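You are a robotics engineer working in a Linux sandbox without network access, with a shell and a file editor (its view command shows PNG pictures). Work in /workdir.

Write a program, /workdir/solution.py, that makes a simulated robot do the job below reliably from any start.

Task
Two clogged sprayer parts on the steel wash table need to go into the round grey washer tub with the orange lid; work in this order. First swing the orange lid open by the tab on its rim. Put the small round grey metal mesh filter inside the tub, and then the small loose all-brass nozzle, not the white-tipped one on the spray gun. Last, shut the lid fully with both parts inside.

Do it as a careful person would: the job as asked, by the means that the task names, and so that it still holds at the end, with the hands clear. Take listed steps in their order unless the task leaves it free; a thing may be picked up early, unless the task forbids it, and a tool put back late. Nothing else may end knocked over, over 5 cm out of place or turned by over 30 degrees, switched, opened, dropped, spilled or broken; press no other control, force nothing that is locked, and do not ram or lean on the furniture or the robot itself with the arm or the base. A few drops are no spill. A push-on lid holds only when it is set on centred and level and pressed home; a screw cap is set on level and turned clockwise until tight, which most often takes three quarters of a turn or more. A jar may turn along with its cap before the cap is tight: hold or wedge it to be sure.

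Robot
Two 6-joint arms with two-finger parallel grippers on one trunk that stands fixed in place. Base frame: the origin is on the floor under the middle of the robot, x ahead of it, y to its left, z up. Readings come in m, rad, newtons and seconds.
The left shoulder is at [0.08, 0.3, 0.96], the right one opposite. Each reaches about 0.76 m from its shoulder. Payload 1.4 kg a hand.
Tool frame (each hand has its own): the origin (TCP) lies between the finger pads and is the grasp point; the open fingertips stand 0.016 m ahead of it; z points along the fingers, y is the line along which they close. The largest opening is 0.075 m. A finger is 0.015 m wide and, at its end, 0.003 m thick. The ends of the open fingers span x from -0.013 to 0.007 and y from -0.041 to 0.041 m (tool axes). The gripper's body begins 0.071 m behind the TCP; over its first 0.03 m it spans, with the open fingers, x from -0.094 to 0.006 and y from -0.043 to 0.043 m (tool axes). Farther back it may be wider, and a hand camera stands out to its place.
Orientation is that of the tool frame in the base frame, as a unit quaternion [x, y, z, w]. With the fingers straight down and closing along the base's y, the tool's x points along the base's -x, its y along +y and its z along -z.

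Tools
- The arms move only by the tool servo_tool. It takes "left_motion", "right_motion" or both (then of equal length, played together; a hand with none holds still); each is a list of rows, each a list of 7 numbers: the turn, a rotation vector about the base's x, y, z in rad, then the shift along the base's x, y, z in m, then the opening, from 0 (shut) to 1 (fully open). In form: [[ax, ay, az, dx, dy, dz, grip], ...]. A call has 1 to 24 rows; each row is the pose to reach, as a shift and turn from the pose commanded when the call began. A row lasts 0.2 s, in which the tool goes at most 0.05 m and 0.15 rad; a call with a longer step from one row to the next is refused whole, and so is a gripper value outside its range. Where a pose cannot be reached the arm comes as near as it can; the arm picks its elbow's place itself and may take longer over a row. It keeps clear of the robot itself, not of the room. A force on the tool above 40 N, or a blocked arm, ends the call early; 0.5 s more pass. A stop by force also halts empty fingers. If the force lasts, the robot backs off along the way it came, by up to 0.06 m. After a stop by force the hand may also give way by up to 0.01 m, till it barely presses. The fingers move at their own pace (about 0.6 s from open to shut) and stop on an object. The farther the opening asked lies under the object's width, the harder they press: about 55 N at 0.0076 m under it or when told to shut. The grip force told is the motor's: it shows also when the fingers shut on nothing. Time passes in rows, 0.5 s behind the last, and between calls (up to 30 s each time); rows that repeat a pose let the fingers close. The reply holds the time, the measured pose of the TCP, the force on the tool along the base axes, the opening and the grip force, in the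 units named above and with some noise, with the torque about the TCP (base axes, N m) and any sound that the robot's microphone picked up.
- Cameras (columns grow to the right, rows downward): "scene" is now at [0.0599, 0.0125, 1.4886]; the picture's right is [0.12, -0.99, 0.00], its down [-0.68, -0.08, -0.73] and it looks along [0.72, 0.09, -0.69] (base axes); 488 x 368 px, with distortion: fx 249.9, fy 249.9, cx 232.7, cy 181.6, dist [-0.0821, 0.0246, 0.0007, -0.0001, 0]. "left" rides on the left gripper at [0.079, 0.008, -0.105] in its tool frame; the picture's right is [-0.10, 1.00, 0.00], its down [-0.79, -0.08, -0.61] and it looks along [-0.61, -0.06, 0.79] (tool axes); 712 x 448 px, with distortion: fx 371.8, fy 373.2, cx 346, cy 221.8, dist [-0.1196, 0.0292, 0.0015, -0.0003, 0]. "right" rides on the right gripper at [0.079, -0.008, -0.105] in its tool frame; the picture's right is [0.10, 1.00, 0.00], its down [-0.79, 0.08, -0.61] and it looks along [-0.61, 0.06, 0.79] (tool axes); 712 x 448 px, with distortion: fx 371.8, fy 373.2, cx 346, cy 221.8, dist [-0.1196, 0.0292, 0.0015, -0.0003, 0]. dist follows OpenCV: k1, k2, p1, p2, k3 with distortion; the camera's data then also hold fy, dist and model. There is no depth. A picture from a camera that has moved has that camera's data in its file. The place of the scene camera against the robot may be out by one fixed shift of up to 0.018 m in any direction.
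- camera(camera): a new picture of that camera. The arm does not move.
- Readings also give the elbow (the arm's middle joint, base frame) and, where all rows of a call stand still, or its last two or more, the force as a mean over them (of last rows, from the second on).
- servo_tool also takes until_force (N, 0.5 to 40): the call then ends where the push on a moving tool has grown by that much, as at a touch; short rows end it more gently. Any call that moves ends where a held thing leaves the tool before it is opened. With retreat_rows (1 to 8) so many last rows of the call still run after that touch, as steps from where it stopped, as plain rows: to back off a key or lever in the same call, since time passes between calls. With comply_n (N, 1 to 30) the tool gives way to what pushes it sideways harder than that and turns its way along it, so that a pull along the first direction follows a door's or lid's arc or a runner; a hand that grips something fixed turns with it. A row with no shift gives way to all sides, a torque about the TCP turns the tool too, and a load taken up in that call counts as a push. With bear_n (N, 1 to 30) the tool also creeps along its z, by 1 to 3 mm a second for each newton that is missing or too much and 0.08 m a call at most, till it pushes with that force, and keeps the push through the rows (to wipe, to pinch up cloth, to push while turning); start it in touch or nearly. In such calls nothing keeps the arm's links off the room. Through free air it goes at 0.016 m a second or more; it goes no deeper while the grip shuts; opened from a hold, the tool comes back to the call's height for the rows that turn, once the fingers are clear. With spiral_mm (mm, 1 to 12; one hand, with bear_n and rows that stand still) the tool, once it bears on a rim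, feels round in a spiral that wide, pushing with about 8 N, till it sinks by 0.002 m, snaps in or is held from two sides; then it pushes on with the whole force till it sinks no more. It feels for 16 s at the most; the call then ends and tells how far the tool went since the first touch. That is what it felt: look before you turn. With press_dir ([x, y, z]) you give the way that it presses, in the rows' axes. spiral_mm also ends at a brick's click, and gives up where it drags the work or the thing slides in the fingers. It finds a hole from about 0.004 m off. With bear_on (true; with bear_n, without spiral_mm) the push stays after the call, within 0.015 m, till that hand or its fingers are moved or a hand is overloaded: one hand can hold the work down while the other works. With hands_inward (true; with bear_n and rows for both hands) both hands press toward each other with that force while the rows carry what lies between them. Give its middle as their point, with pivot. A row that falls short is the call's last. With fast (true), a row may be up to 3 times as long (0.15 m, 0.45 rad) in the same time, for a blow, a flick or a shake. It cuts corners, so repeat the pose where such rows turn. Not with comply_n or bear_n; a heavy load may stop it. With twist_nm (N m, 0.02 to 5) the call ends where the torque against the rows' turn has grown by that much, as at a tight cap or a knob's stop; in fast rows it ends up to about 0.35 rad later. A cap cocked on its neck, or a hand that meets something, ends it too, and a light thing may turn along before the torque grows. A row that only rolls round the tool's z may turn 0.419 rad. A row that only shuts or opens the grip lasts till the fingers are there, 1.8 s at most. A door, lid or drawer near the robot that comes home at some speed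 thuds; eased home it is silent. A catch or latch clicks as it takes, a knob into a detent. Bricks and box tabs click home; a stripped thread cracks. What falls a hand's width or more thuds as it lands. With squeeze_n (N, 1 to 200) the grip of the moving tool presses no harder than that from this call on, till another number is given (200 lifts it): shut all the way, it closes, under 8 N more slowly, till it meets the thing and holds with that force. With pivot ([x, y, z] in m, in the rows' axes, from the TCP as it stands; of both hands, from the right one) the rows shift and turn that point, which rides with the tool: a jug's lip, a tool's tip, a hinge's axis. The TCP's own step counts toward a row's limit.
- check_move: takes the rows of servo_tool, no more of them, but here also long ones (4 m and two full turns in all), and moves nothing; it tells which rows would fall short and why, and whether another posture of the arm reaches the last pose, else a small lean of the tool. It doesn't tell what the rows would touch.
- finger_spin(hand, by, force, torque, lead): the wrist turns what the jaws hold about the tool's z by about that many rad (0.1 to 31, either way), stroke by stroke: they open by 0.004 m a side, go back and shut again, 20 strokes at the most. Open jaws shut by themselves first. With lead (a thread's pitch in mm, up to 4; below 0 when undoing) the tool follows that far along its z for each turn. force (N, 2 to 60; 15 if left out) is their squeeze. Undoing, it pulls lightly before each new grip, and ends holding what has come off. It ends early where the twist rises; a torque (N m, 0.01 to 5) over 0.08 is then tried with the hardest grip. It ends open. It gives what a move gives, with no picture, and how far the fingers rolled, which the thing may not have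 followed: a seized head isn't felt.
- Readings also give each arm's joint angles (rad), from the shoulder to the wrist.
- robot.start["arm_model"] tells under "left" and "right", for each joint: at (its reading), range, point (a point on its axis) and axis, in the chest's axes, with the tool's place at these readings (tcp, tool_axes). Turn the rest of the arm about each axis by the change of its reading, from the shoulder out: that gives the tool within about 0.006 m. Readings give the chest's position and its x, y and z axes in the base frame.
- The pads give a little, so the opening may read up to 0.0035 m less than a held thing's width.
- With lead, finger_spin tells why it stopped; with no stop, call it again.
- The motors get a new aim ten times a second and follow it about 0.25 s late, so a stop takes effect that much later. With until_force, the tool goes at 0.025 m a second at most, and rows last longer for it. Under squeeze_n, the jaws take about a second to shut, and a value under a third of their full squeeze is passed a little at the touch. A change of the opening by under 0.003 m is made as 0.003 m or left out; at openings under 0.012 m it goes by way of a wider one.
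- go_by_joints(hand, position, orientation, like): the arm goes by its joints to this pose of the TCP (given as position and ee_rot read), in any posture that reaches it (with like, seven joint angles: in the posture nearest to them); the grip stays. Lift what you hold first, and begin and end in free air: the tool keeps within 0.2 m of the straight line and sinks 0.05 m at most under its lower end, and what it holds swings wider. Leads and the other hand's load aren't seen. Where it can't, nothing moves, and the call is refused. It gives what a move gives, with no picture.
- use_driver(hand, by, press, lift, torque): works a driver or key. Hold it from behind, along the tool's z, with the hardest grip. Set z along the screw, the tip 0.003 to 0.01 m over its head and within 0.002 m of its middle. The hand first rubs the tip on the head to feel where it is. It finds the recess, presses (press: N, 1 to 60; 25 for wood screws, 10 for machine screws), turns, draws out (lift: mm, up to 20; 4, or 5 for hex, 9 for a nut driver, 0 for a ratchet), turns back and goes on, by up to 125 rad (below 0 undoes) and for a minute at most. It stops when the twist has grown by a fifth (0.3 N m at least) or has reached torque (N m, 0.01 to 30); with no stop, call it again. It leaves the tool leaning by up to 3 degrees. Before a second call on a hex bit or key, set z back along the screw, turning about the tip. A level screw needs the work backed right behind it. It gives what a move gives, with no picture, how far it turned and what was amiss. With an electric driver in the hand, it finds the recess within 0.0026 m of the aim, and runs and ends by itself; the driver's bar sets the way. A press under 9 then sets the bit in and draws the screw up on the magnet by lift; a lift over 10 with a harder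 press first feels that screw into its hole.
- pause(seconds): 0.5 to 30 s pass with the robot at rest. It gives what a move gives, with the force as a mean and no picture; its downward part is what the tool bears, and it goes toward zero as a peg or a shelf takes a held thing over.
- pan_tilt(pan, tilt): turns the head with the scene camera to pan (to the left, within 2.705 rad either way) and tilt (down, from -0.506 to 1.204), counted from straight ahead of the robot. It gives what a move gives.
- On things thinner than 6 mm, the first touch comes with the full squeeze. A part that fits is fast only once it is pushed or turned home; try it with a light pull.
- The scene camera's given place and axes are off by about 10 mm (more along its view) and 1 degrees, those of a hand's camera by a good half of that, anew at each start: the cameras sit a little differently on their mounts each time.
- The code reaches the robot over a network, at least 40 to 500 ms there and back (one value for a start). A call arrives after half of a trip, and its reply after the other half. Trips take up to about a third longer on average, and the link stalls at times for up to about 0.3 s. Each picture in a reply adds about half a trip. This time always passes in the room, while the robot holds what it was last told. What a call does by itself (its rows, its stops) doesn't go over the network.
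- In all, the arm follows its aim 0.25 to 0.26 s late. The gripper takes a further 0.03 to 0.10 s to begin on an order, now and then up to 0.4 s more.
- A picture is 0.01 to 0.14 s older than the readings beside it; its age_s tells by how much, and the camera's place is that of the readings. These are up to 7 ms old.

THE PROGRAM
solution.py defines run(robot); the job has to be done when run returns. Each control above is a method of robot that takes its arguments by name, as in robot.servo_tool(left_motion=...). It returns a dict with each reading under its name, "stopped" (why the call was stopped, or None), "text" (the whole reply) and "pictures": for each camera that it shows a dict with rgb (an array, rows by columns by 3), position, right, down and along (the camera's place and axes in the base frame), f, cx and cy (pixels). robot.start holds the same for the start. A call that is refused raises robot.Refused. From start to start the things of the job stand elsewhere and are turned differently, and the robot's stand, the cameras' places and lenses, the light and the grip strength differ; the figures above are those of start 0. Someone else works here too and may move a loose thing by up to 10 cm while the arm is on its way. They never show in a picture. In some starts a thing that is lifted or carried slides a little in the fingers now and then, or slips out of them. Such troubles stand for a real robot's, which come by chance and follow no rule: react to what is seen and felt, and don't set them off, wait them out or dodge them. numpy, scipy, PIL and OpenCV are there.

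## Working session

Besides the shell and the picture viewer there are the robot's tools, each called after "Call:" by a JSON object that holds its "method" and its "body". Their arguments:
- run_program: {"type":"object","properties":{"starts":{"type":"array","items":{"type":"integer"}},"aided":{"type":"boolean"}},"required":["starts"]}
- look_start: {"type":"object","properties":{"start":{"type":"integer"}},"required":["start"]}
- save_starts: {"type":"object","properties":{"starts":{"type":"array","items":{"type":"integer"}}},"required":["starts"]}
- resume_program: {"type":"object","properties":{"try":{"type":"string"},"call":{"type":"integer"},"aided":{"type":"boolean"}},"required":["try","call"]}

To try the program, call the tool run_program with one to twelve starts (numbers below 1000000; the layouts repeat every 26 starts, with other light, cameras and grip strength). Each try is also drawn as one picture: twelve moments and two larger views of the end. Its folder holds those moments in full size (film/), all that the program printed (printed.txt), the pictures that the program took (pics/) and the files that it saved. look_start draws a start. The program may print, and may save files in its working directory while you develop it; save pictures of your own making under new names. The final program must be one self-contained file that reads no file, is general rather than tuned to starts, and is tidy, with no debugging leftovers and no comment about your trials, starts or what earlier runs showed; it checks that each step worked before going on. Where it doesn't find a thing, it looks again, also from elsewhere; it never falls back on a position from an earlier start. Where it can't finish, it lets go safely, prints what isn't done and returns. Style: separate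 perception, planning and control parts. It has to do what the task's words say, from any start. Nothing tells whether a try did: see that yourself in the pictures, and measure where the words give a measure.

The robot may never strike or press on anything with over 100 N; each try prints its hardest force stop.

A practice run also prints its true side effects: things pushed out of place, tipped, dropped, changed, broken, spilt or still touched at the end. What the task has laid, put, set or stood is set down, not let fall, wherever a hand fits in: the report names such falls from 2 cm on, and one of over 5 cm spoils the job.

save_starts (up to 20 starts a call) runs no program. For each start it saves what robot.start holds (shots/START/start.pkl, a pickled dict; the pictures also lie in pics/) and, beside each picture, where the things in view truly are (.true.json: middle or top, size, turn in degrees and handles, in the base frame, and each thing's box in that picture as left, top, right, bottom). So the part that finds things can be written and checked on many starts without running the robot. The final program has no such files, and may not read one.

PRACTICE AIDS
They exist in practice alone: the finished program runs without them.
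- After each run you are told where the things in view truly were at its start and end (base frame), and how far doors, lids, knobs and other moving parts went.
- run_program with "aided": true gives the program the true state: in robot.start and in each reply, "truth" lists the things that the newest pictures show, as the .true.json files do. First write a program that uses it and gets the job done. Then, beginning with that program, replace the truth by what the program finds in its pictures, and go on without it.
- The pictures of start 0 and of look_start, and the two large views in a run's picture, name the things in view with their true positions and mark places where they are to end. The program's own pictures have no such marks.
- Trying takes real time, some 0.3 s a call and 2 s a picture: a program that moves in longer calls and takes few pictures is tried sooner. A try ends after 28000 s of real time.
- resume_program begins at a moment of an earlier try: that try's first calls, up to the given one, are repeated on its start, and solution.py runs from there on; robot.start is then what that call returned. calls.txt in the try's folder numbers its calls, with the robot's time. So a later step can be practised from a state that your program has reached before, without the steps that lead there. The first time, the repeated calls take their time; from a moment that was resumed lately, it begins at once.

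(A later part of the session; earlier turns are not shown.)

View /workdir/pics/z.png

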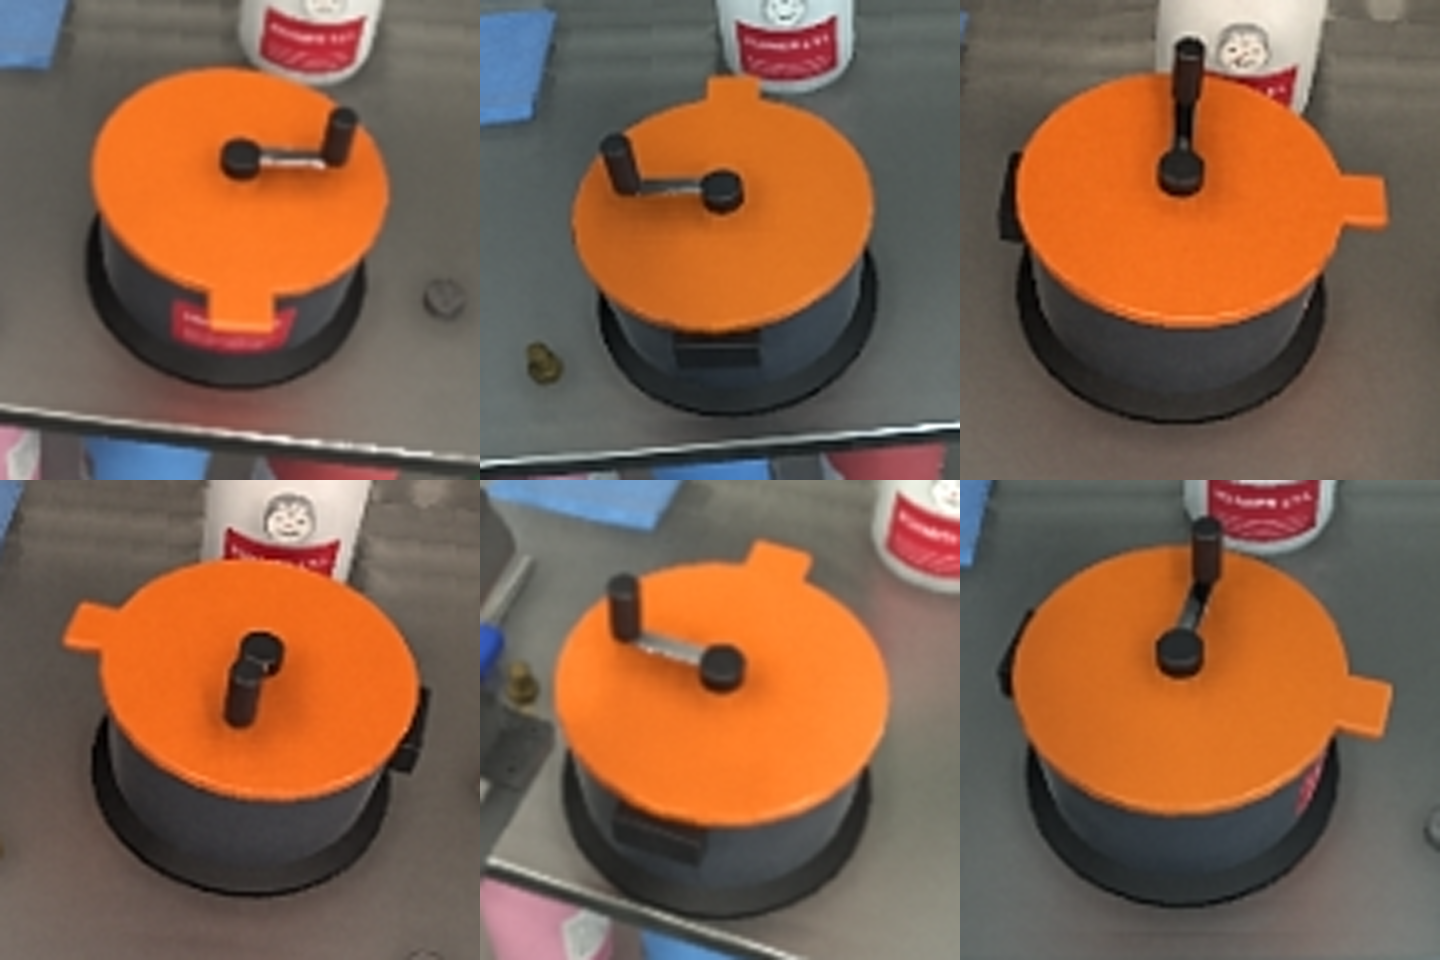

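```bash
mkdir -p /workdir/dev && cd /workdir/dev && cat > kin.py <<'E'
import math
import numpy as np
import cv2
from scipy.spatial.transform import Rotation

UP = np.array([0.0, 0.0, 1.0])


def unit(v):
    v = np.asarray(v, float)
    return v / np.linalg.norm(v, axis=-1, keepdims=True)


def turn(rotvec):
    return Rotation.from_rotvec(rotvec).as_matrix()


def rotvec_of(matrix):
    return Rotation.from_matrix(matrix).as_rotvec()


def wrap(angle):
    return (angle + np.pi) % (2 * np.pi) - np.pi


class Arm:
    """Forward and inverse kinematics of one arm, from the robot's own arm model."""

    JOINTS = [0, 1, 3, 4, 5, 6]

    def __init__(self, start, side):
        model = start["arm_model"][side]
        chest = np.array(start["chest position"], float)
        axes = np.array(start["chest axes"], float).T
        self.side = side
        self.at = np.array(model["at"], float)[self.JOINTS]
        self.limits = np.array(model["range"], float)[self.JOINTS]
        self.points = np.array(model["point"], float)[self.JOINTS] @ axes.T + chest
        self.axes = unit(np.array(model["axis"], float)[self.JOINTS] @ axes.T)
        self.tcp = axes @ np.array(model["tcp"], float) + chest
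        self.tool = Rotation.from_matrix(axes @ np.array(model["tool_axes"], float).T).as_matrix()
        roll_axis = self.axes[5]
        self.wrist = self.points[5] + roll_axis * ((self.points[4] - self.points[5]) @ roll_axis)
        self.wrist_in_tool = self.tool.T @ (self.wrist - self.tcp)
        radial = np.cross(self.axes[1], UP)
        self.heading = math.atan2(radial[1], radial[0])
        flat = [complex((p - self.points[0]) @ radial, p[2]) for p in (*self.points[1:4], self.wrist)]
        self.shoulder_flat = flat[0]
        self.links = np.diff(flat)
        self.signs = np.sign([self.axes[0][2], 1, 1, 1,
                              np.cross(self.axes[4], self.tool[:, 2]) @ self.axes[1],
                              roll_axis @ self.tool[:, 2]])
        self.swing_at = math.asin(self.tool[:, 2] @ self.axes[1])
        self.pitch_at = np.angle(complex(self.tool[:, 2] @ radial, self.tool[2, 2]))
        self.roll_at = math.atan2(self.tool[:, 0] @ self.axes[1], self.tool[:, 1] @ self.axes[1])

    def frames(self, q):
        """Turn and shift of every link against its place in the model, for joint rows q."""
        q = np.atleast_2d(q)
        rot = np.broadcast_to(np.eye(3), (len(q), 3, 3))
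        shift = np.zeros((len(q), 3))
        out = []
        for j in range(6):
            step = turn(np.outer(q[:, j] - self.at[j], self.axes[j]))
            shift = shift + np.einsum("nij,nj->ni", rot, self.points[j] - step @ self.points[j])
            rot = rot @ step
            out.append((rot, shift))
        return out

    def forward(self, q):
        rot, shift = self.frames(q)[5]
        pos, rot = rot @ self.tcp + shift, rot @ self.tool
        return (pos[0], rot[0]) if np.ndim(q) == 1 else (pos, rot)

    def inverse(self, pos, rot):
        """Joint rows for tool poses, and how far (rad) each stays from a limit; below 0 is out of reach."""
        single = np.ndim(pos) == 1 and np.ndim(rot) == 2
        rot = np.reshape(rot, (-1, 3, 3))
        wrist = np.reshape(pos, (-1, 3)) + rot @ self.wrist_in_tool
        rot = np.broadcast_to(rot, (len(wrist), 3, 3))
        rel = wrist - self.points[0]
        heading = np.arctan2(rel[:, 1], rel[:, 0])
        radial = np.stack([np.cos(heading), np.sin(heading), 0 * heading], 1)
        across = np.cross(UP, radial)
        side = np.einsum("ni,nij->nj", across, rot)
        swing = np.arcsin(np.clip(side[:, 2], -1, 1))
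        pitch = np.arctan2(rot[:, 2, 2], np.einsum("ni,ni->n", rot[:, :, 2], radial))
        tip = wrap(pitch - self.pitch_at)
        span = (np.hypot(rel[:, 0], rel[:, 1]) + 1j * wrist[:, 2]
                - self.links[2] * np.exp(1j * tip) - self.shoulder_flat)
        a, b = np.abs(self.links[:2])
        cosine = (np.abs(span) ** 2 - a * a - b * b) / (2 * a * b)
        bend = np.arccos(np.clip(cosine, -1, 1))
        upper = np.angle(span) + np.arctan2(b * np.sin(bend), a + b * np.cos(bend))
        d_upper = wrap(upper - np.angle(self.links[0]))
        d_fore = wrap(upper - bend - np.angle(self.links[1]))
        roll = np.arctan2(side[:, 0], side[:, 1])
        q = self.at + self.signs * np.stack([
            wrap(heading - self.heading), -d_upper, d_upper - d_fore, d_fore - tip,
            swing - self.swing_at, wrap(roll - self.roll_at)], 1)
        slack = np.minimum(q - self.limits[:, 0], self.limits[:, 1] - q).min(1)
        slack = np.where(cosine > 1, np.minimum(slack, 1 - cosine), slack)
        return (q[0], slack[0]) if single else (q, slack)
E
cat > t_kin.py <<'E'
from kin import *
import pickle
for s in [0,4,8]:
  d=pickle.load(open(f'../shots/{s}/start.pkl','rb'))
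  for side in ['left','right']:
    A=Arm(d,side)
    rng=np.random.default_rng(0)
    q=rng.uniform(A.limits[:,0],A.limits[:,1],(2000,6)); q[:,0]*=0.4; q[:,1]=rng.uniform(0,1.5,2000); q[:,2]=rng.uniform(0.2,2,2000)
    p,R=A.forward(q)
    q2,sl=A.inverse(p,R)
    e=np.abs(wrap(q2-q)).max(1)
    p2,R2=A.forward(q2)
    print(side,np.percentile(e,[50,90,99]).round(4),np.percentile(np.linalg.norm(p2-p,axis=1),[50,90,99]).round(4),A.wrist_in_tool.round(4),np.abs(A.links).round(4),A.signs)
E
python3 t_kin.py
```

```text
left [0.0002 0.0013 0.0327] [0.     0.0001 0.0001] [-4.400e-02  1.000e-04 -1.663e-01] [0.264  0.2522 0.0739] [-1.  1.  1.  1.  1. -1.]
right [0.0001 0.0007 0.031 ] [0. 0. 0.] [-0.044   0.     -0.1663] [0.264  0.2522 0.074 ] [ 1.  1.  1.  1. -1.  1.]
left [0.0002 0.0013 0.0338] [0.     0.0001 0.0001] [-0.044   0.     -0.1662] [0.264  0.2522 0.074 ] [-1.  1.  1.  1.  1. -1.]
right [0.0003 0.0018 0.0307] [0.0001 0.0001 0.0001] [-4.400e-02  1.000e-04 -1.663e-01] [0.264  0.2522 0.074 ] [ 1.  1.  1.  1. -1.  1.]
left [0.0002 0.0009 0.0313] [0.     0.0001 0.0001] [-4.400e-02 -1.000e-04 -1.664e-01] [0.264  0.2522 0.074 ] [-1.  1.  1.  1.  1. -1.]
right [0.0001 0.0008 0.0331] [0. 0. 0.] [-0.044   0.     -0.1664] [0.264  0.2523 0.074 ] [ 1.  1.  1.  1. -1.  1.]
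```

```bash
cd /workdir/dev && cat > explib.py <<'E'

import pickle


def tool_frame(z, y):
    z = unit(z)
    y = unit(np.asarray(y, float) - z * (z @ y))
    return np.stack([np.cross(y, z), y, z], 1)


class Rig:
    def __init__(self, robot):
        self.robot = robot
        self.state = robot.start
        self.log = []
        self.cmd = {s: self.pose(s) for s in ("left", "right")}
        self.grip = {s: min(1.0, self.state[s + "_width"] / 0.075) for s in ("left", "right")}

    def pose(self, s):
        return np.array(self.state[s + "_position"], float), Rotation.from_quat(self.state[s + "_ee_rot"]).as_matrix()

    def call(self, name, tag="", **kw):
        r = getattr(self.robot, name)(**kw)
        if "left_position" in r:
            self.state = r
        self.log.append(dict(name=name, tag=tag, kw=kw, reply=r, cmd={s: (p.copy(), R.copy()) for s, (p, R) in self.cmd.items()}, pose={s: self.pose(s) for s in self.cmd}))
        return r

    def show(self, s, tag=""):
        p, R = self.pose(s)
        c, C = self.cmd[s]
        print(tag, s, "t", self.state["clock"], "p", p.round(4), "err mm", ((p - c) * 1000).round(1), "deg", np.degrees(rotvec_of(R @ C.T)).round(1),
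              "F", self.state[s + "_wrist_force"], "T", self.state[s + "_torque"], "w", self.state[s + "_width"], self.state[s + "_grip_force"], "stop", self.state.get("stopped"))

    def joints(self, s, p, R):
        self.call("go_by_joints", hand=s, position=[float(v) for v in p], orientation=[float(v) for v in Rotation.from_matrix(R).as_quat()])
        self.cmd[s] = (np.array(p, float), R.copy())
        self.show(s, "joints")

    def path(self, s, poses, grip=None, step=0.03, astep=0.12, tag="", **kw):
        if grip is not None:
            self.grip[s] = grip
        pts = []
        p0, R0 = self.cmd[s]
        for p, R in poses:
            p = np.array(p, float)
            rv = rotvec_of(R @ R0.T)
            n = max(1, int(math.ceil(max(np.linalg.norm(p - p0) / step, np.linalg.norm(rv) / astep))))
            pts += [(p0 + (p - p0) * k / n, turn(rv * k / n) @ R0) for k in range(1, n + 1)]
            p0, R0 = p, R
        for i in range(0, len(pts), 24):
            c, C = self.cmd[s]
            rows = [[*map(float, rotvec_of(R @ C.T)), *map(float, p - c), float(self.grip[s])] for p, R in pts[i:i + 24]]
            self.cmd[s] = pts[i:i + 24][-1]
            r = self.call("servo_tool", tag=tag, **{s + "_motion": rows}, **kw)
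            self.show(s, tag)
            if r["stopped"]:
                print(r["text"])
                self.cmd[s] = self.pose(s)
                return r
        return r

    def pic(self, cam, tag=""):
        return self.call("camera", tag=tag, camera=cam)

    def save(self):
        pickle.dump(self.log, open("log.pkl", "wb"))
E
cat > exp1.py <<'E'

def run(robot):
    g = Rig(robot)
    try:
        down = tool_frame([0, 0, -1], [0, 1, 0])
        for s in ("left", "right"):
            p, R = g.cmd[s]
            r = g.path(s, [(p + [0, 0, 0.12], R)])
        print(r["text"]); print(r.keys())
        g.joints("right", [0.40, -0.10, 1.05], down)
        print(g.state["text"])
        g.joints("left", [0.40, 0.16, 1.12], tool_frame([0.3, -1, 0.45], [1, 0, 0.0]) @ turn([0, 0, np.pi]))
        r = g.pic("left"); print(r["text"]); print(r.keys())
        g.pic("scene")
        g.path("right", [([0.40, -0.10, 1.05], turn([0, 0, 1.57]) @ down)])
        g.pic("left")
        g.pic("scene")
        g.path("right", [([0.40, -0.10, 1.05], turn([0, 0, -1.57]) @ down)], grip=0.0)
        g.pic("left")
        g.pic("right")
        g.pic("scene")
    finally:
        g.save()
E
cat > chk.py <<'E'
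exec(open('kin.py').read()+open('explib.py').read())
d=pickle.load(open('../shots/0/start.pkl','rb'))
A={s:Arm(d,s) for s in ('left','right')}
down = tool_frame([0, 0, -1], [0, 1, 0])
print(A['right'].inverse(np.array([0.4,-0.1,1.05]),down))
print(A['right'].inverse(np.array([0.4,-0.1,1.05]),turn([0, 0, 1.57]) @ down))
print(A['right'].inverse(np.array([0.4,-0.1,1.05]),turn([0, 0, -1.57]) @ down))
for z in ([0.3,-1,0.45],[0.6,-1,-0.5],[0.7,-1,-0.3]):
  for f in (0,np.pi):
    R=tool_frame(z, [1, 0, 0.0]) @ turn([0, 0, f])
    print(A['left'].inverse(np.array([0.4,0.16,1.12]),R), R@[-0.61,-0.06,0.79], R@[0.079,0.008,-0.105])
E
python3 chk.py
```

```text
(array([0.48046554, 0.89612822, 0.24017039, 2.00524979, 1.57084207,
       0.48038964]), np.float64(-0.46935978666016376))
(array([ 0.62259752,  0.87871279,  0.24017039,  2.02266522,  1.57084207,
       -0.94747838]), np.float64(-0.4867752166530448))
(array([0.43046955, 0.47461701, 0.94832668, 1.71860471, 1.57084207,
       2.00039365]), np.float64(-0.182714711575374))
(array([-0.0825421 ,  0.28621083,  2.35245763, -2.19017611,  0.45478218,
        1.19700507]), np.float64(-0.6542861100588129)) [ 0.15059163 -0.45899901  0.87546678] [-0.01999092  0.06186419 -0.11446915]
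(array([ 0.03929612,  0.53285364,  2.45114108, -2.3383023 ,  0.51854171,
       -2.16737856]), np.float64(-0.8024123022173899)) [ 0.2663383  -0.9307674  -0.25007189] [-0.03542381  0.1228516   0.03134704]
(array([ 0.10832311, -0.24594676,  1.85105734,  0.5826871 ,  0.74903759,
       -0.71150662]), np.float64(0.7141275873132539)) [ 0.32069628 -0.92078418  0.22160864] [-0.04260188  0.12146502 -0.02759217]
(array([-0.04150957, -0.24867685,  2.14079958,  0.40914174,  0.63168073,
        2.28327812]), np.float64(-0.22378811734370352)) [ 0.42643239 -0.32443026 -0.84421586] [-0.05670003  0.04403816  0.11034377]
(array([ 0.08125505, -0.35641031,  2.08435142,  0.21037918,  0.72620036,
       -0.44602859]), np.float64(0.691290357708424)) [ 0.39010801 -0.8357767   0.38612569] [-0.05182877  0.11050123 -0.04932805]
(array([-0.02041001, -0.32605569,  2.38859077, -0.07609749,  0.63219617,
        2.63379769]), np.float64(-0.5743076882673708)) [ 0.48977835 -0.42120381 -0.76321984] [-0.06511815  0.0565658   0.09944816]
```

```bash
cd /workdir/dev && cat >> explib.py <<'E'


def mount(state, s):
    pic = state["pictures"][s]
    p, R = np.array(state[s + "_position"], float), Rotation.from_quat(state[s + "_ee_rot"]).as_matrix()
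    C = np.stack([pic["right"], pic["down"], pic["along"]], 1)
    return R.T @ (pic["position"] - p), Rotation.from_matrix(R.T @ C).as_matrix()


def look_pose(arm, mnt, eye, target, up=0.0):
    along = unit(np.array(target, float) - eye)
    best = None
    for roll in np.radians(np.arange(0, 360, 10)):
        C = tool_frame(along, [0.01, 0.02, 1]) @ turn([0, 0, roll]) @ turn([-up, 0, 0])
        R = C @ mnt[1].T
        p = eye - R @ mnt[0]
        q, sl = arm.inverse(p, R)
        if best is None or sl > best[0]:
            best = (sl, p, R, q)
    return best
E
cat > chk.py <<'E'
exec(open('kin.py').read()+open('explib.py').read())
d=pickle.load(open('../shots/0/start.pkl','rb'))
A={s:Arm(d,s) for s in ('left','right')}
m=mount(d,'left')
for roll in (-1.57,0,1.57):
    R=tool_frame([1,0,-0.3],[0,1,0])@turn([0,0,roll])
    print(A['right'].inverse(np.array([0.52,-0.12,1.12]),R))
for eye in ([0.42,0.2,1.15],[0.42,0.2,1.25],[0.35,0.2,1.1]):
    b=look_pose(A['left'],m,np.array(eye),[0.42,-0.12,1.15],0.2); print(b[0],b[1],b[2][:,2],b[3])
E
python3 chk.py
```

```text
(array([ 0.64046014,  0.13309647,  1.78930405,  0.00636806,  2.18019857,
       -1.35909641]), np.float64(0.7003935891861457))
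(array([0.52177141, 0.07382198, 1.69471879, 0.13535365, 2.06850315,
       0.16366522]), np.float64(1.0381868490672046))
(array([ 0.42516651, -0.03886927,  1.98087052, -0.05311966,  1.97696522,
        1.69932358]), np.float64(0.3601664201929413))
0.7787992966767722 [0.39855111 0.07081504 1.16230658] [ 0.38097686 -0.89684102 -0.22479505] [ 0.38684137 -0.29679773  1.97343041  0.20847655  0.8137093  -1.20474197]
0.5830190471866008 [0.39855779 0.07302133 1.22322485] [ 0.3808548  -0.78890439 -0.48226495] [ 0.46158066 -0.07166331  1.29786633  0.95287095  1.00428006 -1.47569322]
0.9065717984622204 [0.36117792 0.07464921 1.13824257] [ 0.47373859 -0.85684114 -0.20345763] [ 0.45903565 -0.44750781  2.1477582   0.11817096  0.97858561 -0.73358052]
```

```bash
cd /workdir/dev && cat > exp1.py <<'E'

def jpath(g, arm, p, R, **kw):
    s = arm.side
    q0, _ = arm.inverse(*g.cmd[s])
    q1, sl = arm.inverse(np.array(p, float), R)
    assert sl > 0, sl
    n = int(np.abs(q1 - q0).max() / 0.09) + 2
    P, Rs = arm.forward(np.linspace(q0, q1, n)[1:])
    return g.path(s, list(zip(P, Rs)), step=0.048, astep=0.145, **kw)


def run(robot):
    g = Rig(robot)
    A = {s: Arm(robot.start, s) for s in ("left", "right")}
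    M = {s: mount(robot.start, s) for s in A}
    try:
        for s in ("left", "right"):
            p, R = g.cmd[s]
            r = g.path(s, [(p + [0, 0, 0.05], R), (p + [0.05, 0, 0.2], turn([0, -0.9, 0]) @ R)])
        print(r["text"]); print(r.keys())
        R0 = tool_frame([1, 0, -0.3], [0, 1, 0])
        g.joints("right", [0.52, -0.12, 1.12], R0)
        print(g.state["text"])
        b = look_pose(A["left"], M["left"], np.array([0.42, 0.2, 1.15]), [0.42, -0.12, 1.15], 0.25)
        g.joints("left", b[1], b[2])
        r = g.pic("left"); print(r["text"]); print(r.keys())
        g.pic("scene")
        g.path("right", [([0.52, -0.12, 1.12], R0 @ turn([0, 0, 1.57]))])
        g.pic("left")
        g.pic("scene")
        g.path("right", [([0.52, -0.12, 1.12], R0 @ turn([0, 0, -1.57]))], grip=0.0)
        g.pic("left")
        g.pic("right")
        for s, eyes in (("left", [[0.45, 0.2, 1.15], [0.35, 0.2, 1.05], [0.3, 0.15, 0.96]]), ("right", [[0.45, -0.2, 1.15], [0.35, -0.2, 1.05], [0.3, -0.15, 0.96]])):
            o = "left" if s == "right" else "right"
            jpath(g, A[o], [0.45, 0.4 if o == "left" else -0.4, 1.1], R0, grip=1.0)
            for eye in eyes:
                b = look_pose(A[s], M[s], np.array(eye), [0.53, -0.03, 0.917], 0.3)
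                print(b[0], b[1], b[3])
                if b[0] > 0.05:
                    jpath(g, A[s], b[1], b[2], grip=1.0)
                    g.pic(s)
    finally:
        g.save()
E
cat kin.py explib.py exp1.py > ../solution.py
cat > chk.py <<'E'
exec(open('kin.py').read()+open('explib.py').read())
d=pickle.load(open('../shots/0/start.pkl','rb'))
A={s:Arm(d,s) for s in ('left','right')}
for s, eyes in (("left", [[0.45, 0.2, 1.15], [0.35, 0.2, 1.05], [0.3, 0.15, 0.96]]), ("right", [[0.45, -0.2, 1.15], [0.35, -0.2, 1.05], [0.3, -0.15, 0.96]])):
  for eye in eyes:
    b=look_pose(A[s],mount(d,s),np.array(eye),[0.53,-0.03,0.917],0.3); print(b[0],b[1],b[2][:,2],b[3])
E
python3 chk.py
```

```text
0.6064097619201672 [0.45386623 0.09084183 1.07672104] [ 0.46408988 -0.42187566 -0.77887195] [ 0.53891097  0.11635997  1.49693985  0.85994477  1.44658836 -1.45308024]
1.0704034491559755 [0.41466421 0.08768573 1.02754326] [ 0.57963083 -0.46691653 -0.66784508] [ 0.56572213 -0.05363583  1.89328491  0.46548655  1.48725492 -0.60493837]
0.7692422181521517 [0.40677525 0.07535188 0.97808213] [ 0.64811576 -0.59393724 -0.47663877] [ 0.45565035 -0.09912324  2.28508778 -0.10087369  1.32007641  0.18092952]
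0.5790001905993245 [ 0.46056547 -0.10158675  1.06469383] [ 0.46775229  0.27923441 -0.83859164] [ 0.56236603  0.20111829  1.40756993  0.95688981  1.58399547 -1.41533888]
1.1096103232258239 [ 0.42356451 -0.09740538  1.01628731] [ 0.66526129  0.31364466 -0.67753556] [ 0.62873104 -0.0221388   1.91989627  0.42627968  1.70884297 -0.66822974]
0.7772561487569107 [ 0.41178673 -0.08428912  0.97611667] [ 0.79992849  0.34215725 -0.49299374] [ 0.62917394 -0.10359815  2.27707385 -0.07617916  1.76615675 -0.00529072]
```

Call:
{"method": "run_program", "body": {"starts": [0], "aided": true}}

```text
start 0: the program ran to its end; ended at 45 s after 27 calls; force stops 0; side effects: none; picture: runs/004_start0/film.png
truly, at the start (base frame, m): pad washer lid middle [0.57, -0.028, 0.917], turned to -0.0 degrees (shut 0.0, open 95.0); foam cannon mesh filter middle [0.555, -0.209, 0.808], turned 47.0 degrees; pad washer middle [0.577, -0.028, 0.855], turned -88.0 degrees; air blow gun middle [0.6, 0.302, 0.812], turned 61.0 degrees; air blow gun trigger middle [0.562, 0.295, 0.812], turned to -0.0 degrees (shut 0.0, open 18.0); wash sponge middle [0.5, -0.48, 0.817]; forty degree nozzle middle [0.64, -0.285, 0.816], turned 90.0 degrees; pad washer crank middle [0.576, -0.065, 0.945], turned to -0.0 degrees (shut 0.0, open 360.0); spray gun trigger middle [0.584, -0.618, 0.816], turned to -0.0 degrees (shut 0.0, open 18.0); spray gun middle [0.577, -0.495, 0.816], turned 86.0 degrees
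truly, at the end (base frame, m): pad washer lid middle [0.57, -0.028, 0.917], turned to -0.0 degrees (shut 0.0, open 95.0); foam cannon mesh filter middle [0.555, -0.209, 0.808], turned 47.0 degrees; pad washer middle [0.577, -0.028, 0.855], turned -88.0 degrees; clogged brass nozzle middle [0.488, 0.168, 0.817], turned -63.0 degrees; pad washer crank middle [0.576, -0.065, 0.945], turned to -0.0 degrees (shut 0.0, open 360.0); air blow gun trigger middle [0.562, 0.295, 0.812], turned to -0.0 degrees (shut 0.0, open 18.0); air blow gun middle [0.6, 0.302, 0.812], turned 61.0 degrees; forty degree nozzle middle [0.64, -0.285, 0.816], turned 90.0 degrees; wash sponge middle [0.5, -0.48, 0.817]
truly, parts that move: pad washer lid turns from 0 (shut) to 95 (open) degrees: -0 at the start, -0 to -0 on the way, -0 at the end; air blow gun trigger turns from 0 (shut) to 18 (open) degrees: -0 at the start, -0 to -0 on the way, -0 at the end; pad washer crank turns from 0 (shut) to 360 (open) degrees: -0 at the start, -0 to -0 on the way, -0 at the end; spray gun trigger turns from 0 (shut) to 18 (open) degrees: -0 at the start, -0 to -0 on the way, -0 at the end; foamer pump slides from 0 (shut) to 55 (open) mm: -0 at the start, -0 to -0 on the way, -0 at the end; foamer thumb trigger slides from 0 (shut) to 3 (open) mm: -0 at the start, -0 to -0 on the way, -0 at the end; foamer vent button slides from 0 (shut) to 3 (open) mm: -0 at the start, -0 to -0 on the way, -0 at the end
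1 0.1 stop None
taken
dict_keys(['stopped', 'text', 'taken', 'truth', 'pictures'])
 right t 11.9 p [ 0.5217 -0.118   1.1158] err mm [ 1.7  2.  -4.2] deg [-0.7  0.7  0.3] F [2.1, 1.4, 0.4] T [-0.11, 0.13, -0.01] w 0.0751 0.1 stop None
 right t 18.1 p [ 0.5199 -0.1223  1.1242] err mm [-0.1 -2.3  4.2] deg [ 0.6 -0.4  0.1] F [1.4, -0.2, 1.8] T [0.02, 0.09, 0.05] w 0.0 38.4 stop None
 right t 19.4 p [ 0.5196 -0.1207  1.1222] err mm [-0.4 -0.7  2.2] deg [ 0.4 -0.1 -0.2] F [-0.4, -0.5, 1.6] T [0.02, 0.06, 0.05] w 0.0 37.7 stop None
 right t 23.4 p [ 0.4514 -0.4011  1.0998] err mm [ 1.4 -1.1 -0.2] deg [-0.5 -0.1  0.1] F [5.4, -1.0, 2.3] T [-0.06, 0.12, 0.0] w 0.0751 0.1 stop None
0.6064097619201672 [0.45386623 0.09084183 1.07672104] [ 0.53891097  0.11635997  1.49693985  0.85994477  1.44658836 -1.45308024]
 left t 26.2 p [0.4524 0.0903 1.0778] err mm [-1.5 -0.6  1.1] deg [-0.8 -0.   0.1] F [-0.4, 0.2, -1.3] T [-0.05, 0.02, -0.01] w 0.0751 0.0 stop None
1.0704034491559755 [0.41466421 0.08768573 1.02754326] [ 0.56572213 -0.05363583  1.89328491  0.46548655  1.48725492 -0.60493837]
 left t 29.1 p [0.4159 0.0875 1.0256] err mm [ 1.2 -0.2 -1.9] deg [ 0.3  0.5 -0.1] F [3.4, -1.2, 2.8] T [0.06, 0.08, -0.08] w 0.0751 0.1 stop None
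0.7692422181521517 [0.40677525 0.07535188 0.97808213] [ 0.45565035 -0.09912324  2.28508778 -0.10087369  1.32007641  0.18092952]
 left t 31.9 p [0.407  0.0746 0.9771] err mm [ 0.2 -0.8 -1. ] deg [ 0.8  0.4 -0. ] F [3.5, -2.6, 1.7] T [0.04, 0.04, 0.02] w 0.0751 0.0 stop None
 left t 34.9 p [0.4504 0.3988 1.0909] err mm [ 0.4 -1.3 -9.1] deg [-0.4  0.8  0.3] F [0.3, -0.6, -3.2] T [0.02, -0.07, 0.11] w 0.0751 0.1 stop None
0.5790001905993245 [ 0.46056547 -0.10158675  1.06469383] [ 0.56236603  0.20111829  1.40756993  0.95688981  1.58399547 -1.41533888]
 right t 38.8 p [ 0.4603 -0.1029  1.0655] err mm [-0.3 -1.3  0.8] deg [ 0.7 -0.2 -0.3] F [-4.5, -2.8, -3.5] T [0.06, -0.01, -0.02] w 0.0751 0.0 stop None
1.1096103232258239 [ 0.42356451 -0.09740538  1.01628731] [ 0.62873104 -0.0221388   1.91989627  0.42627968  1.70884297 -0.66822974]
 right t 41.6 p [ 0.4245 -0.0974  1.0151] err mm [ 0.9 -0.  -1.2] deg [-0.4  0.7  0.3] F [7.3, 3.0, 1.9] T [-0.1, 0.06, 0.1] w 0.0751 0.0 stop None
0.7772561487569107 [ 0.41178673 -0.08428912  0.97611667] [ 0.62917394 -0.10359815  2.27707385 -0.07617916  1.76615675 -0.00529072]
 right t 44.2 p [ 0.4126 -0.084   0.9738] err mm [ 0.8  0.3 -2.3] deg [-0.7  0.4  0.3] F [3.9, 2.3, 1.1] T [-0.12, 0.08, 0.07] w 0.0751 0.1 stop None
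```

```bash
cd /workdir/runs/004_start0; ls . pics film; head -c 5000 printed.txt; cat calls.txt | cut -c1-200 | head -12
```

```text
.:
calls.txt
film
film.png
log.pkl
pics
printed.txt
solution.py

film:
00_0s.png
01_5s.png
02_8s.png
03_8s.png
04_12s.png
05_18s.png
06_23s.png
07_29s.png
08_35s.png
09_35s.png
10_42s.png
11_45s.png

pics:
000_left.json
000_left.png
000_right.json
000_right.png
000_scene.json
000_scene.png
006_left.json
006_left.png
007_scene.json
007_scene.png
009_left.json
009_left.png
010_scene.json
010_scene.png
014_left.json
014_left.png
015_right.json
015_right.png
019_left.json
019_left.png
022_left.json
022_left.png
024_left.json
024_left.png
028_right.json
028_right.png
031_right.json
031_right.png
033_right.json
033_right.png
 left t 2.7 p [0.4462 0.2998 1.0835] err mm [ 0.   0.6 -1.3] deg [-0.2  0.4 -0.4] F [4.4, -0.3, 4.3] T [0.01, 0.07, 0.03] w 0.0751 0.1 stop None
 right t 5.3 p [ 0.4491 -0.3007  1.0829] err mm [ 0.8  0.7 -1.7] deg [0.3 0.6 0.1] F [4.3, -2.2, 4.5] T [0.06, 0.12, 0.0] w 0.0751 0.1 stop None
clock: 5.3
left_position: [0.4462, 0.3001, 1.0834]
left_ee_rot: [0.004, 0.903, 0.004, 0.43]
left_wrist_force: [1.2, -0.2, 1.4]
left_torque: [-0.03, 0.04, 0.05]
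left_width: 0.0751
left_grip_force: 0.0
left_joint angles: [0.003, -0.154, 0.0, 1.773, 0.632, 1.578, -0.009]
left_elbow: [0.04, 0.2999, 1.2209]
right_position: [0.4491, -0.3007, 1.0829]
right_ee_rot: [-0.001, 0.902, -0.002, 0.432]
right_wrist_force: [4.3, -2.2, 4.5]
right_torque: [0.06, 0.12, 0.0]
right_width: 0.0751
right_grip_force: 0.1
right_joint angles: [0.0, -0.147, 0.0, 1.77, 0.625, 1.574, -0.005]
right_elbow: [0.042, -0.3002, 1.2209]
right joints allow a turn about the tool's z of: [2.094, -2.094]
chest position: [0.0, -0.0001, 0.9601]
chest axes: [[1.0, 0.0, 0.0], [0.0, 1.0, 0.0], [0.0, 0.0, 1.0]]
head pan, tilt: [0.117, 0.757]
dict_keys(['stopped', 'text', 'clock', 'left_position', 'left_ee_rot', 'left_wrist_force', 'left_torque', 'left_width', 'left_grip_force', 'left_joint angles', 'left_elbow', 'right_position', 'right_ee_rot', 'right_wrist_force', 'right_torque', 'right_width', 'right_grip_force', 'right_joint angles', 'right_elbow', "right joints allow a turn about the tool's z of", 'chest position', 'chest axes', 'head pan, tilt', 'truth', 'pictures'])
joints right t 6.6 p [ 0.5173 -0.1225  1.1203] err mm [-2.7 -2.5  0.3] deg [-0.2  0.2 -0.1] F [-6.2, -4.3, -4.1] T [-0.04, 0.07, 0.07] w 0.0751 0.1 stop None
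clock: 6.6
left_position: [0.4464, 0.3006, 1.0834]
left_ee_rot: [0.004, 0.903, 0.004, 0.43]
left_wrist_force: [1.4, -1.0, 0.8]
left_torque: [0.0, 0.02, 0.04]
left_width: 0.0751
left_grip_force: 0.1
left_joint angles: [0.002, -0.154, 0.0, 1.773, 0.632, 1.576, -0.009]
left_elbow: [0.04, 0.2999, 1.2209]
right_position: [0.5173, -0.1225, 1.1203]
right_ee_rot: [0.0, 0.803, -0.002, 0.595]
right_wrist_force: [-6.2, -4.3, -4.1]
right_torque: [-0.04, 0.07, 0.07]
right_width: 0.0751
right_grip_force: 0.1
right_joint angles: [0.518, 0.061, 0.0, 1.703, 0.141, 2.066, 0.162]
right_elbow: [0.0909, -0.2818, 1.223]
chest position: [0.0, -0.0001, 0.9601]
chest axes: [[1.0, 0.0, 0.0], [0.0, 1.0, 0.0], [0.0, 0.0, 1.0]]
head pan, tilt: [0.117, 0.757]
joints left t 7.9 p [0.3933 0.0723 1.1615] err mm [2.6 0.1 0.8] deg [-0.1  0.2  0.4] F [3.2, -0.9, 2.0] T [0.0, 0.12, 0.09] w 0.0751 0.1 stop None
taken
dict_keys(['stopped', 'text', 'taken', 'truth', 'pictures'])
 right t 11.9 p [ 0.5217 -0.118   1.1158] err mm [ 1.7  2.  -4.2] deg [-0.7  0.7  0.3] F [2.1, 1.4, 0.4] T [-0.11, 0.13, -0.01] w 0.0751 0.1 stop None
 right t 18.1 p [ 0.5199 -0.1223  1.1242] err mm [-0.1 -2.3  4.2] deg [ 0.6 -0.4  0.1] F [1.4, -0.2, 1.8] T [0.02, 0.09, 0.05] w 0.0 38.4 stop None
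 right t 19.4 p [ 0.5196 -0.1207  1.1222] err mm [-0.4 -0.7  2.2] deg [ 0.4 -0.1 -0.2] F [-0.4, -0.5, 1.6] T [0.02, 0.06, 0.05] w 0.0 37.7 stop None
 right t 23.4 p [ 0.4514 -0.4011  1.0998] err mm [ 1.4 -1.1 -0.2] deg [-0.5 -0.1  0.1] F [5.4, -1.0, 2.3] T [-0.06, 0.12, 0.0] w 0.0751 0.1 stop None
0.6064097619201672 [0.45386623 0.09084183 1.07672104] [ 0.53891097  0.11635997  1.49693985  0.85994477  1.44658836 -1.45308024]
 left t 26.2 p [0.4524 0.0903 1.0778] err mm [-1.5 -0.6  1.1] deg [-0.8 -0.   0.1] F [-0.4, 0.2, -1.3] T [-0.05, 0.02, -0.01] w 0.0751 0.0 stop None
1.0704034491559755 [0.41466421 0.08768573 1.02754326] [ 0.56572213 -0.05363583  1.89328491  0.46548655  1.48725492 -0.60493837]
 left t 29.1 p [0.4159 0.0875 1.0256] err mm [ 1.2 -0.2 -1.9] deg [ 0.3  0.5 -0.1] F [3.4, -1.2, 2.8] T [0.06, 0.08, -0.08] w 0.0751 0.1 stop None
0.7692422181521517 [0.40677525 0.07535188 0.97808213] [ 0.45565035 -0.09912324  2.28508778 -0.10087369  1.32007641  0.18092952]
 left t 31.9 p [0.407  0.0746 0.9771] err mm [ 0.2 -0.8 -1. ] deg [ 0.8  0.4 -0. ] F [3.5, -2.6, 1.7] T [0.04, 0.04, 0.02] w 0.0751 0.0 stop None
 left t 34.9 p [0.4504 0.3988 1.0909] err mm [ 0.4 -1.3 -9.1] deg [-0.4  0.8  0.3] F [0.3, -0.6, -3.2] T [0.02, -0.07, 0.11] w 0.0751 0.1 stop None
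0.5790001905993245 [ 0.46056547 -0.10158675  1.06469383] [ 0.56236603  0.20111829  1.40756993  0.95688981  1.58399547 -1.41533888]
 right t 38.8 p [ 0.4603 -0.1029  1.0655] err mm [-0.3 -1.3  0.8] deg [ 0.7 -0.2 -0.3] F [-4.5, -2.8, -3.5] T [0.06, -0.01, -0.02] w 0.0751 0.0 stop None
1.1096103232258239 [ 0.42356451 -0.09740538  1.01628731] [ 0.62873104 -0.0221388   1.91989627  0.42627968  1.70884297 -0.66822974]
 right t 41.6 p [ 0.4245 -0.0974  1.0151] err mm [ 0.9 -0.  -1.2] deg [-0.4  0.7  0.3] F [7.3, 3.0, 1.9] T [-0.1, 0.06, 0.1] w 0.0751 0.0 stop None
0.7772561487569107 [ 0.41178673 -0.08428912  0.97611667] [ 0.62917394 -0.10359815  2.27707385 -0.07617916  1.76615675 -0.00529072]
 right t 44.2 p [ 0.4126 -0.084   0.9738] err mm [ 0.8  0.3 -2.3] deg [-0.7  0.4  0.3]1 2.7 s servo_tool
2 5.3 s servo_tool
3 6.6 s go_by_joints
4 7.9 s go_by_joints
5 8.1 s camera
6 8.4 s camera
7 11.9 s servo_tool
8 12.2 s camera
9 12.5 s camera
10 18.1 s servo_tool
11 19.4 s servo_tool
12 19.6 s camera
```

View /workdir/runs/004_start0/film.png

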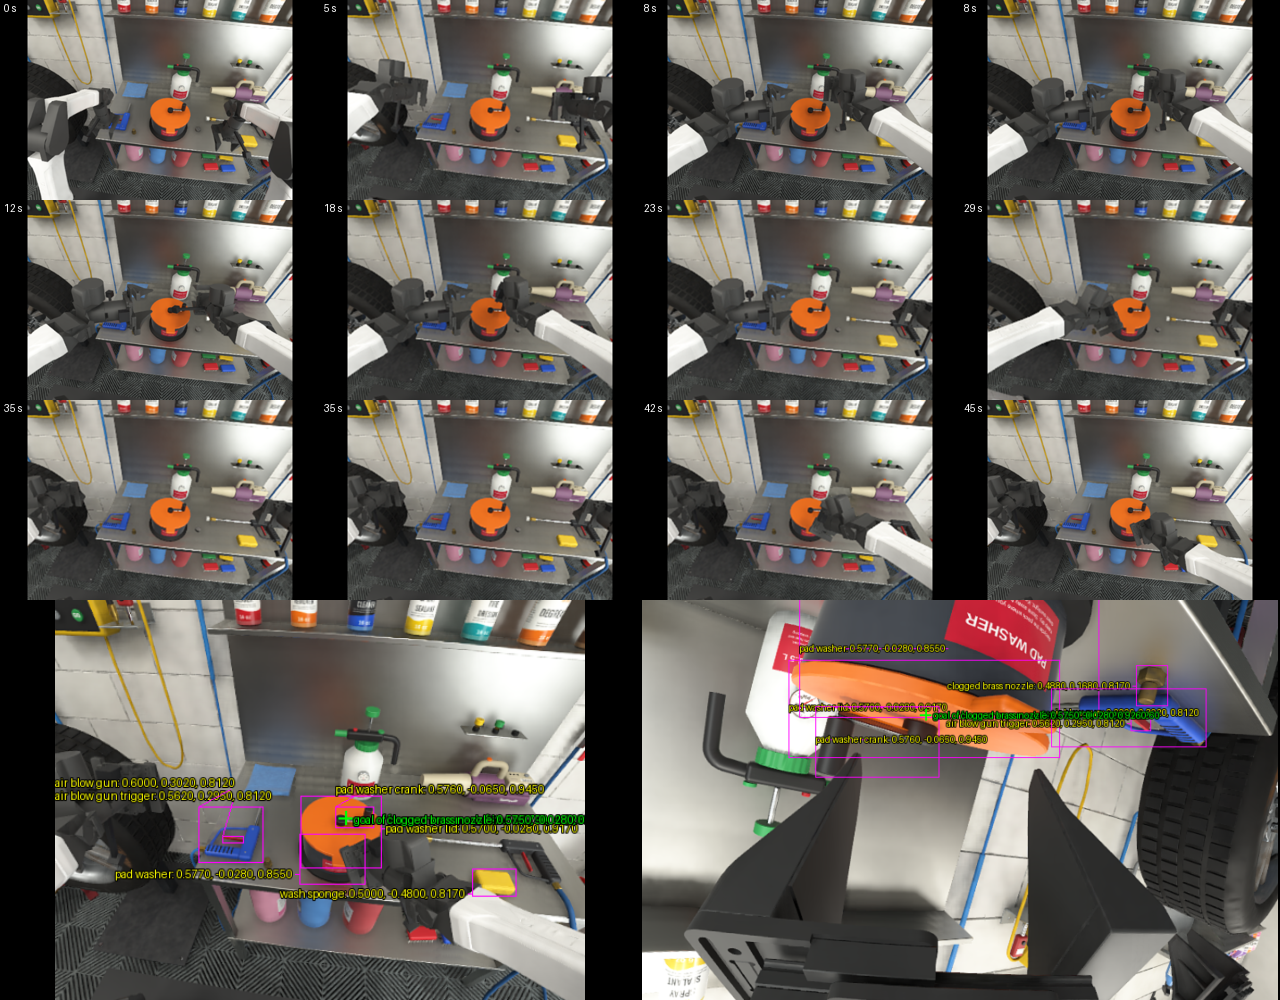

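```bash
cd /workdir/dev; cat > mont.py <<'E'
import sys,cv2,numpy as np
def montage(ims,cols,scale=1.0,out='/workdir/pics/m.png'):
    h=max(i.shape[0] for i in ims); w=max(i.shape[1] for i in ims)
    ims=[cv2.copyMakeBorder(i,0,h-i.shape[0],0,w-i.shape[1],cv2.BORDER_CONSTANT) for i in ims]
    while len(ims)%cols: ims.append(ims[0]*0)
    m=np.vstack([np.hstack(ims[i:i+cols]) for i in range(0,len(ims),cols)])
    if scale!=1: m=cv2.resize(m,None,fx=scale,fy=scale,interpolation=cv2.INTER_AREA if scale<1 else cv2.INTER_CUBIC)
    cv2.imwrite(out,m)
if __name__=='__main__':
    cols=int(sys.argv[1]); scale=float(sys.argv[2]); ims=[]
    for f in sys.argv[3:]:
        i=cv2.imread(f); cv2.putText(i,f.split('/')[-1][:-4],(5,20),0,0.6,(0,255,255),2); ims.append(i)
    montage(ims,cols,scale)
E
cd ../runs/004_start0/pics; python3 /workdir/dev/mont.py 2 1 006_left.png 009_left.png 014_left.png 015_right.png; cp /workdir/pics/m.png /workdir/pics/m1.png; python3 /workdir/dev/mont.py 2 1 019_left.png 022_left.png 024_left.png 028_right.png 031_right.png 033_right.png
```

```text
(no output)
```

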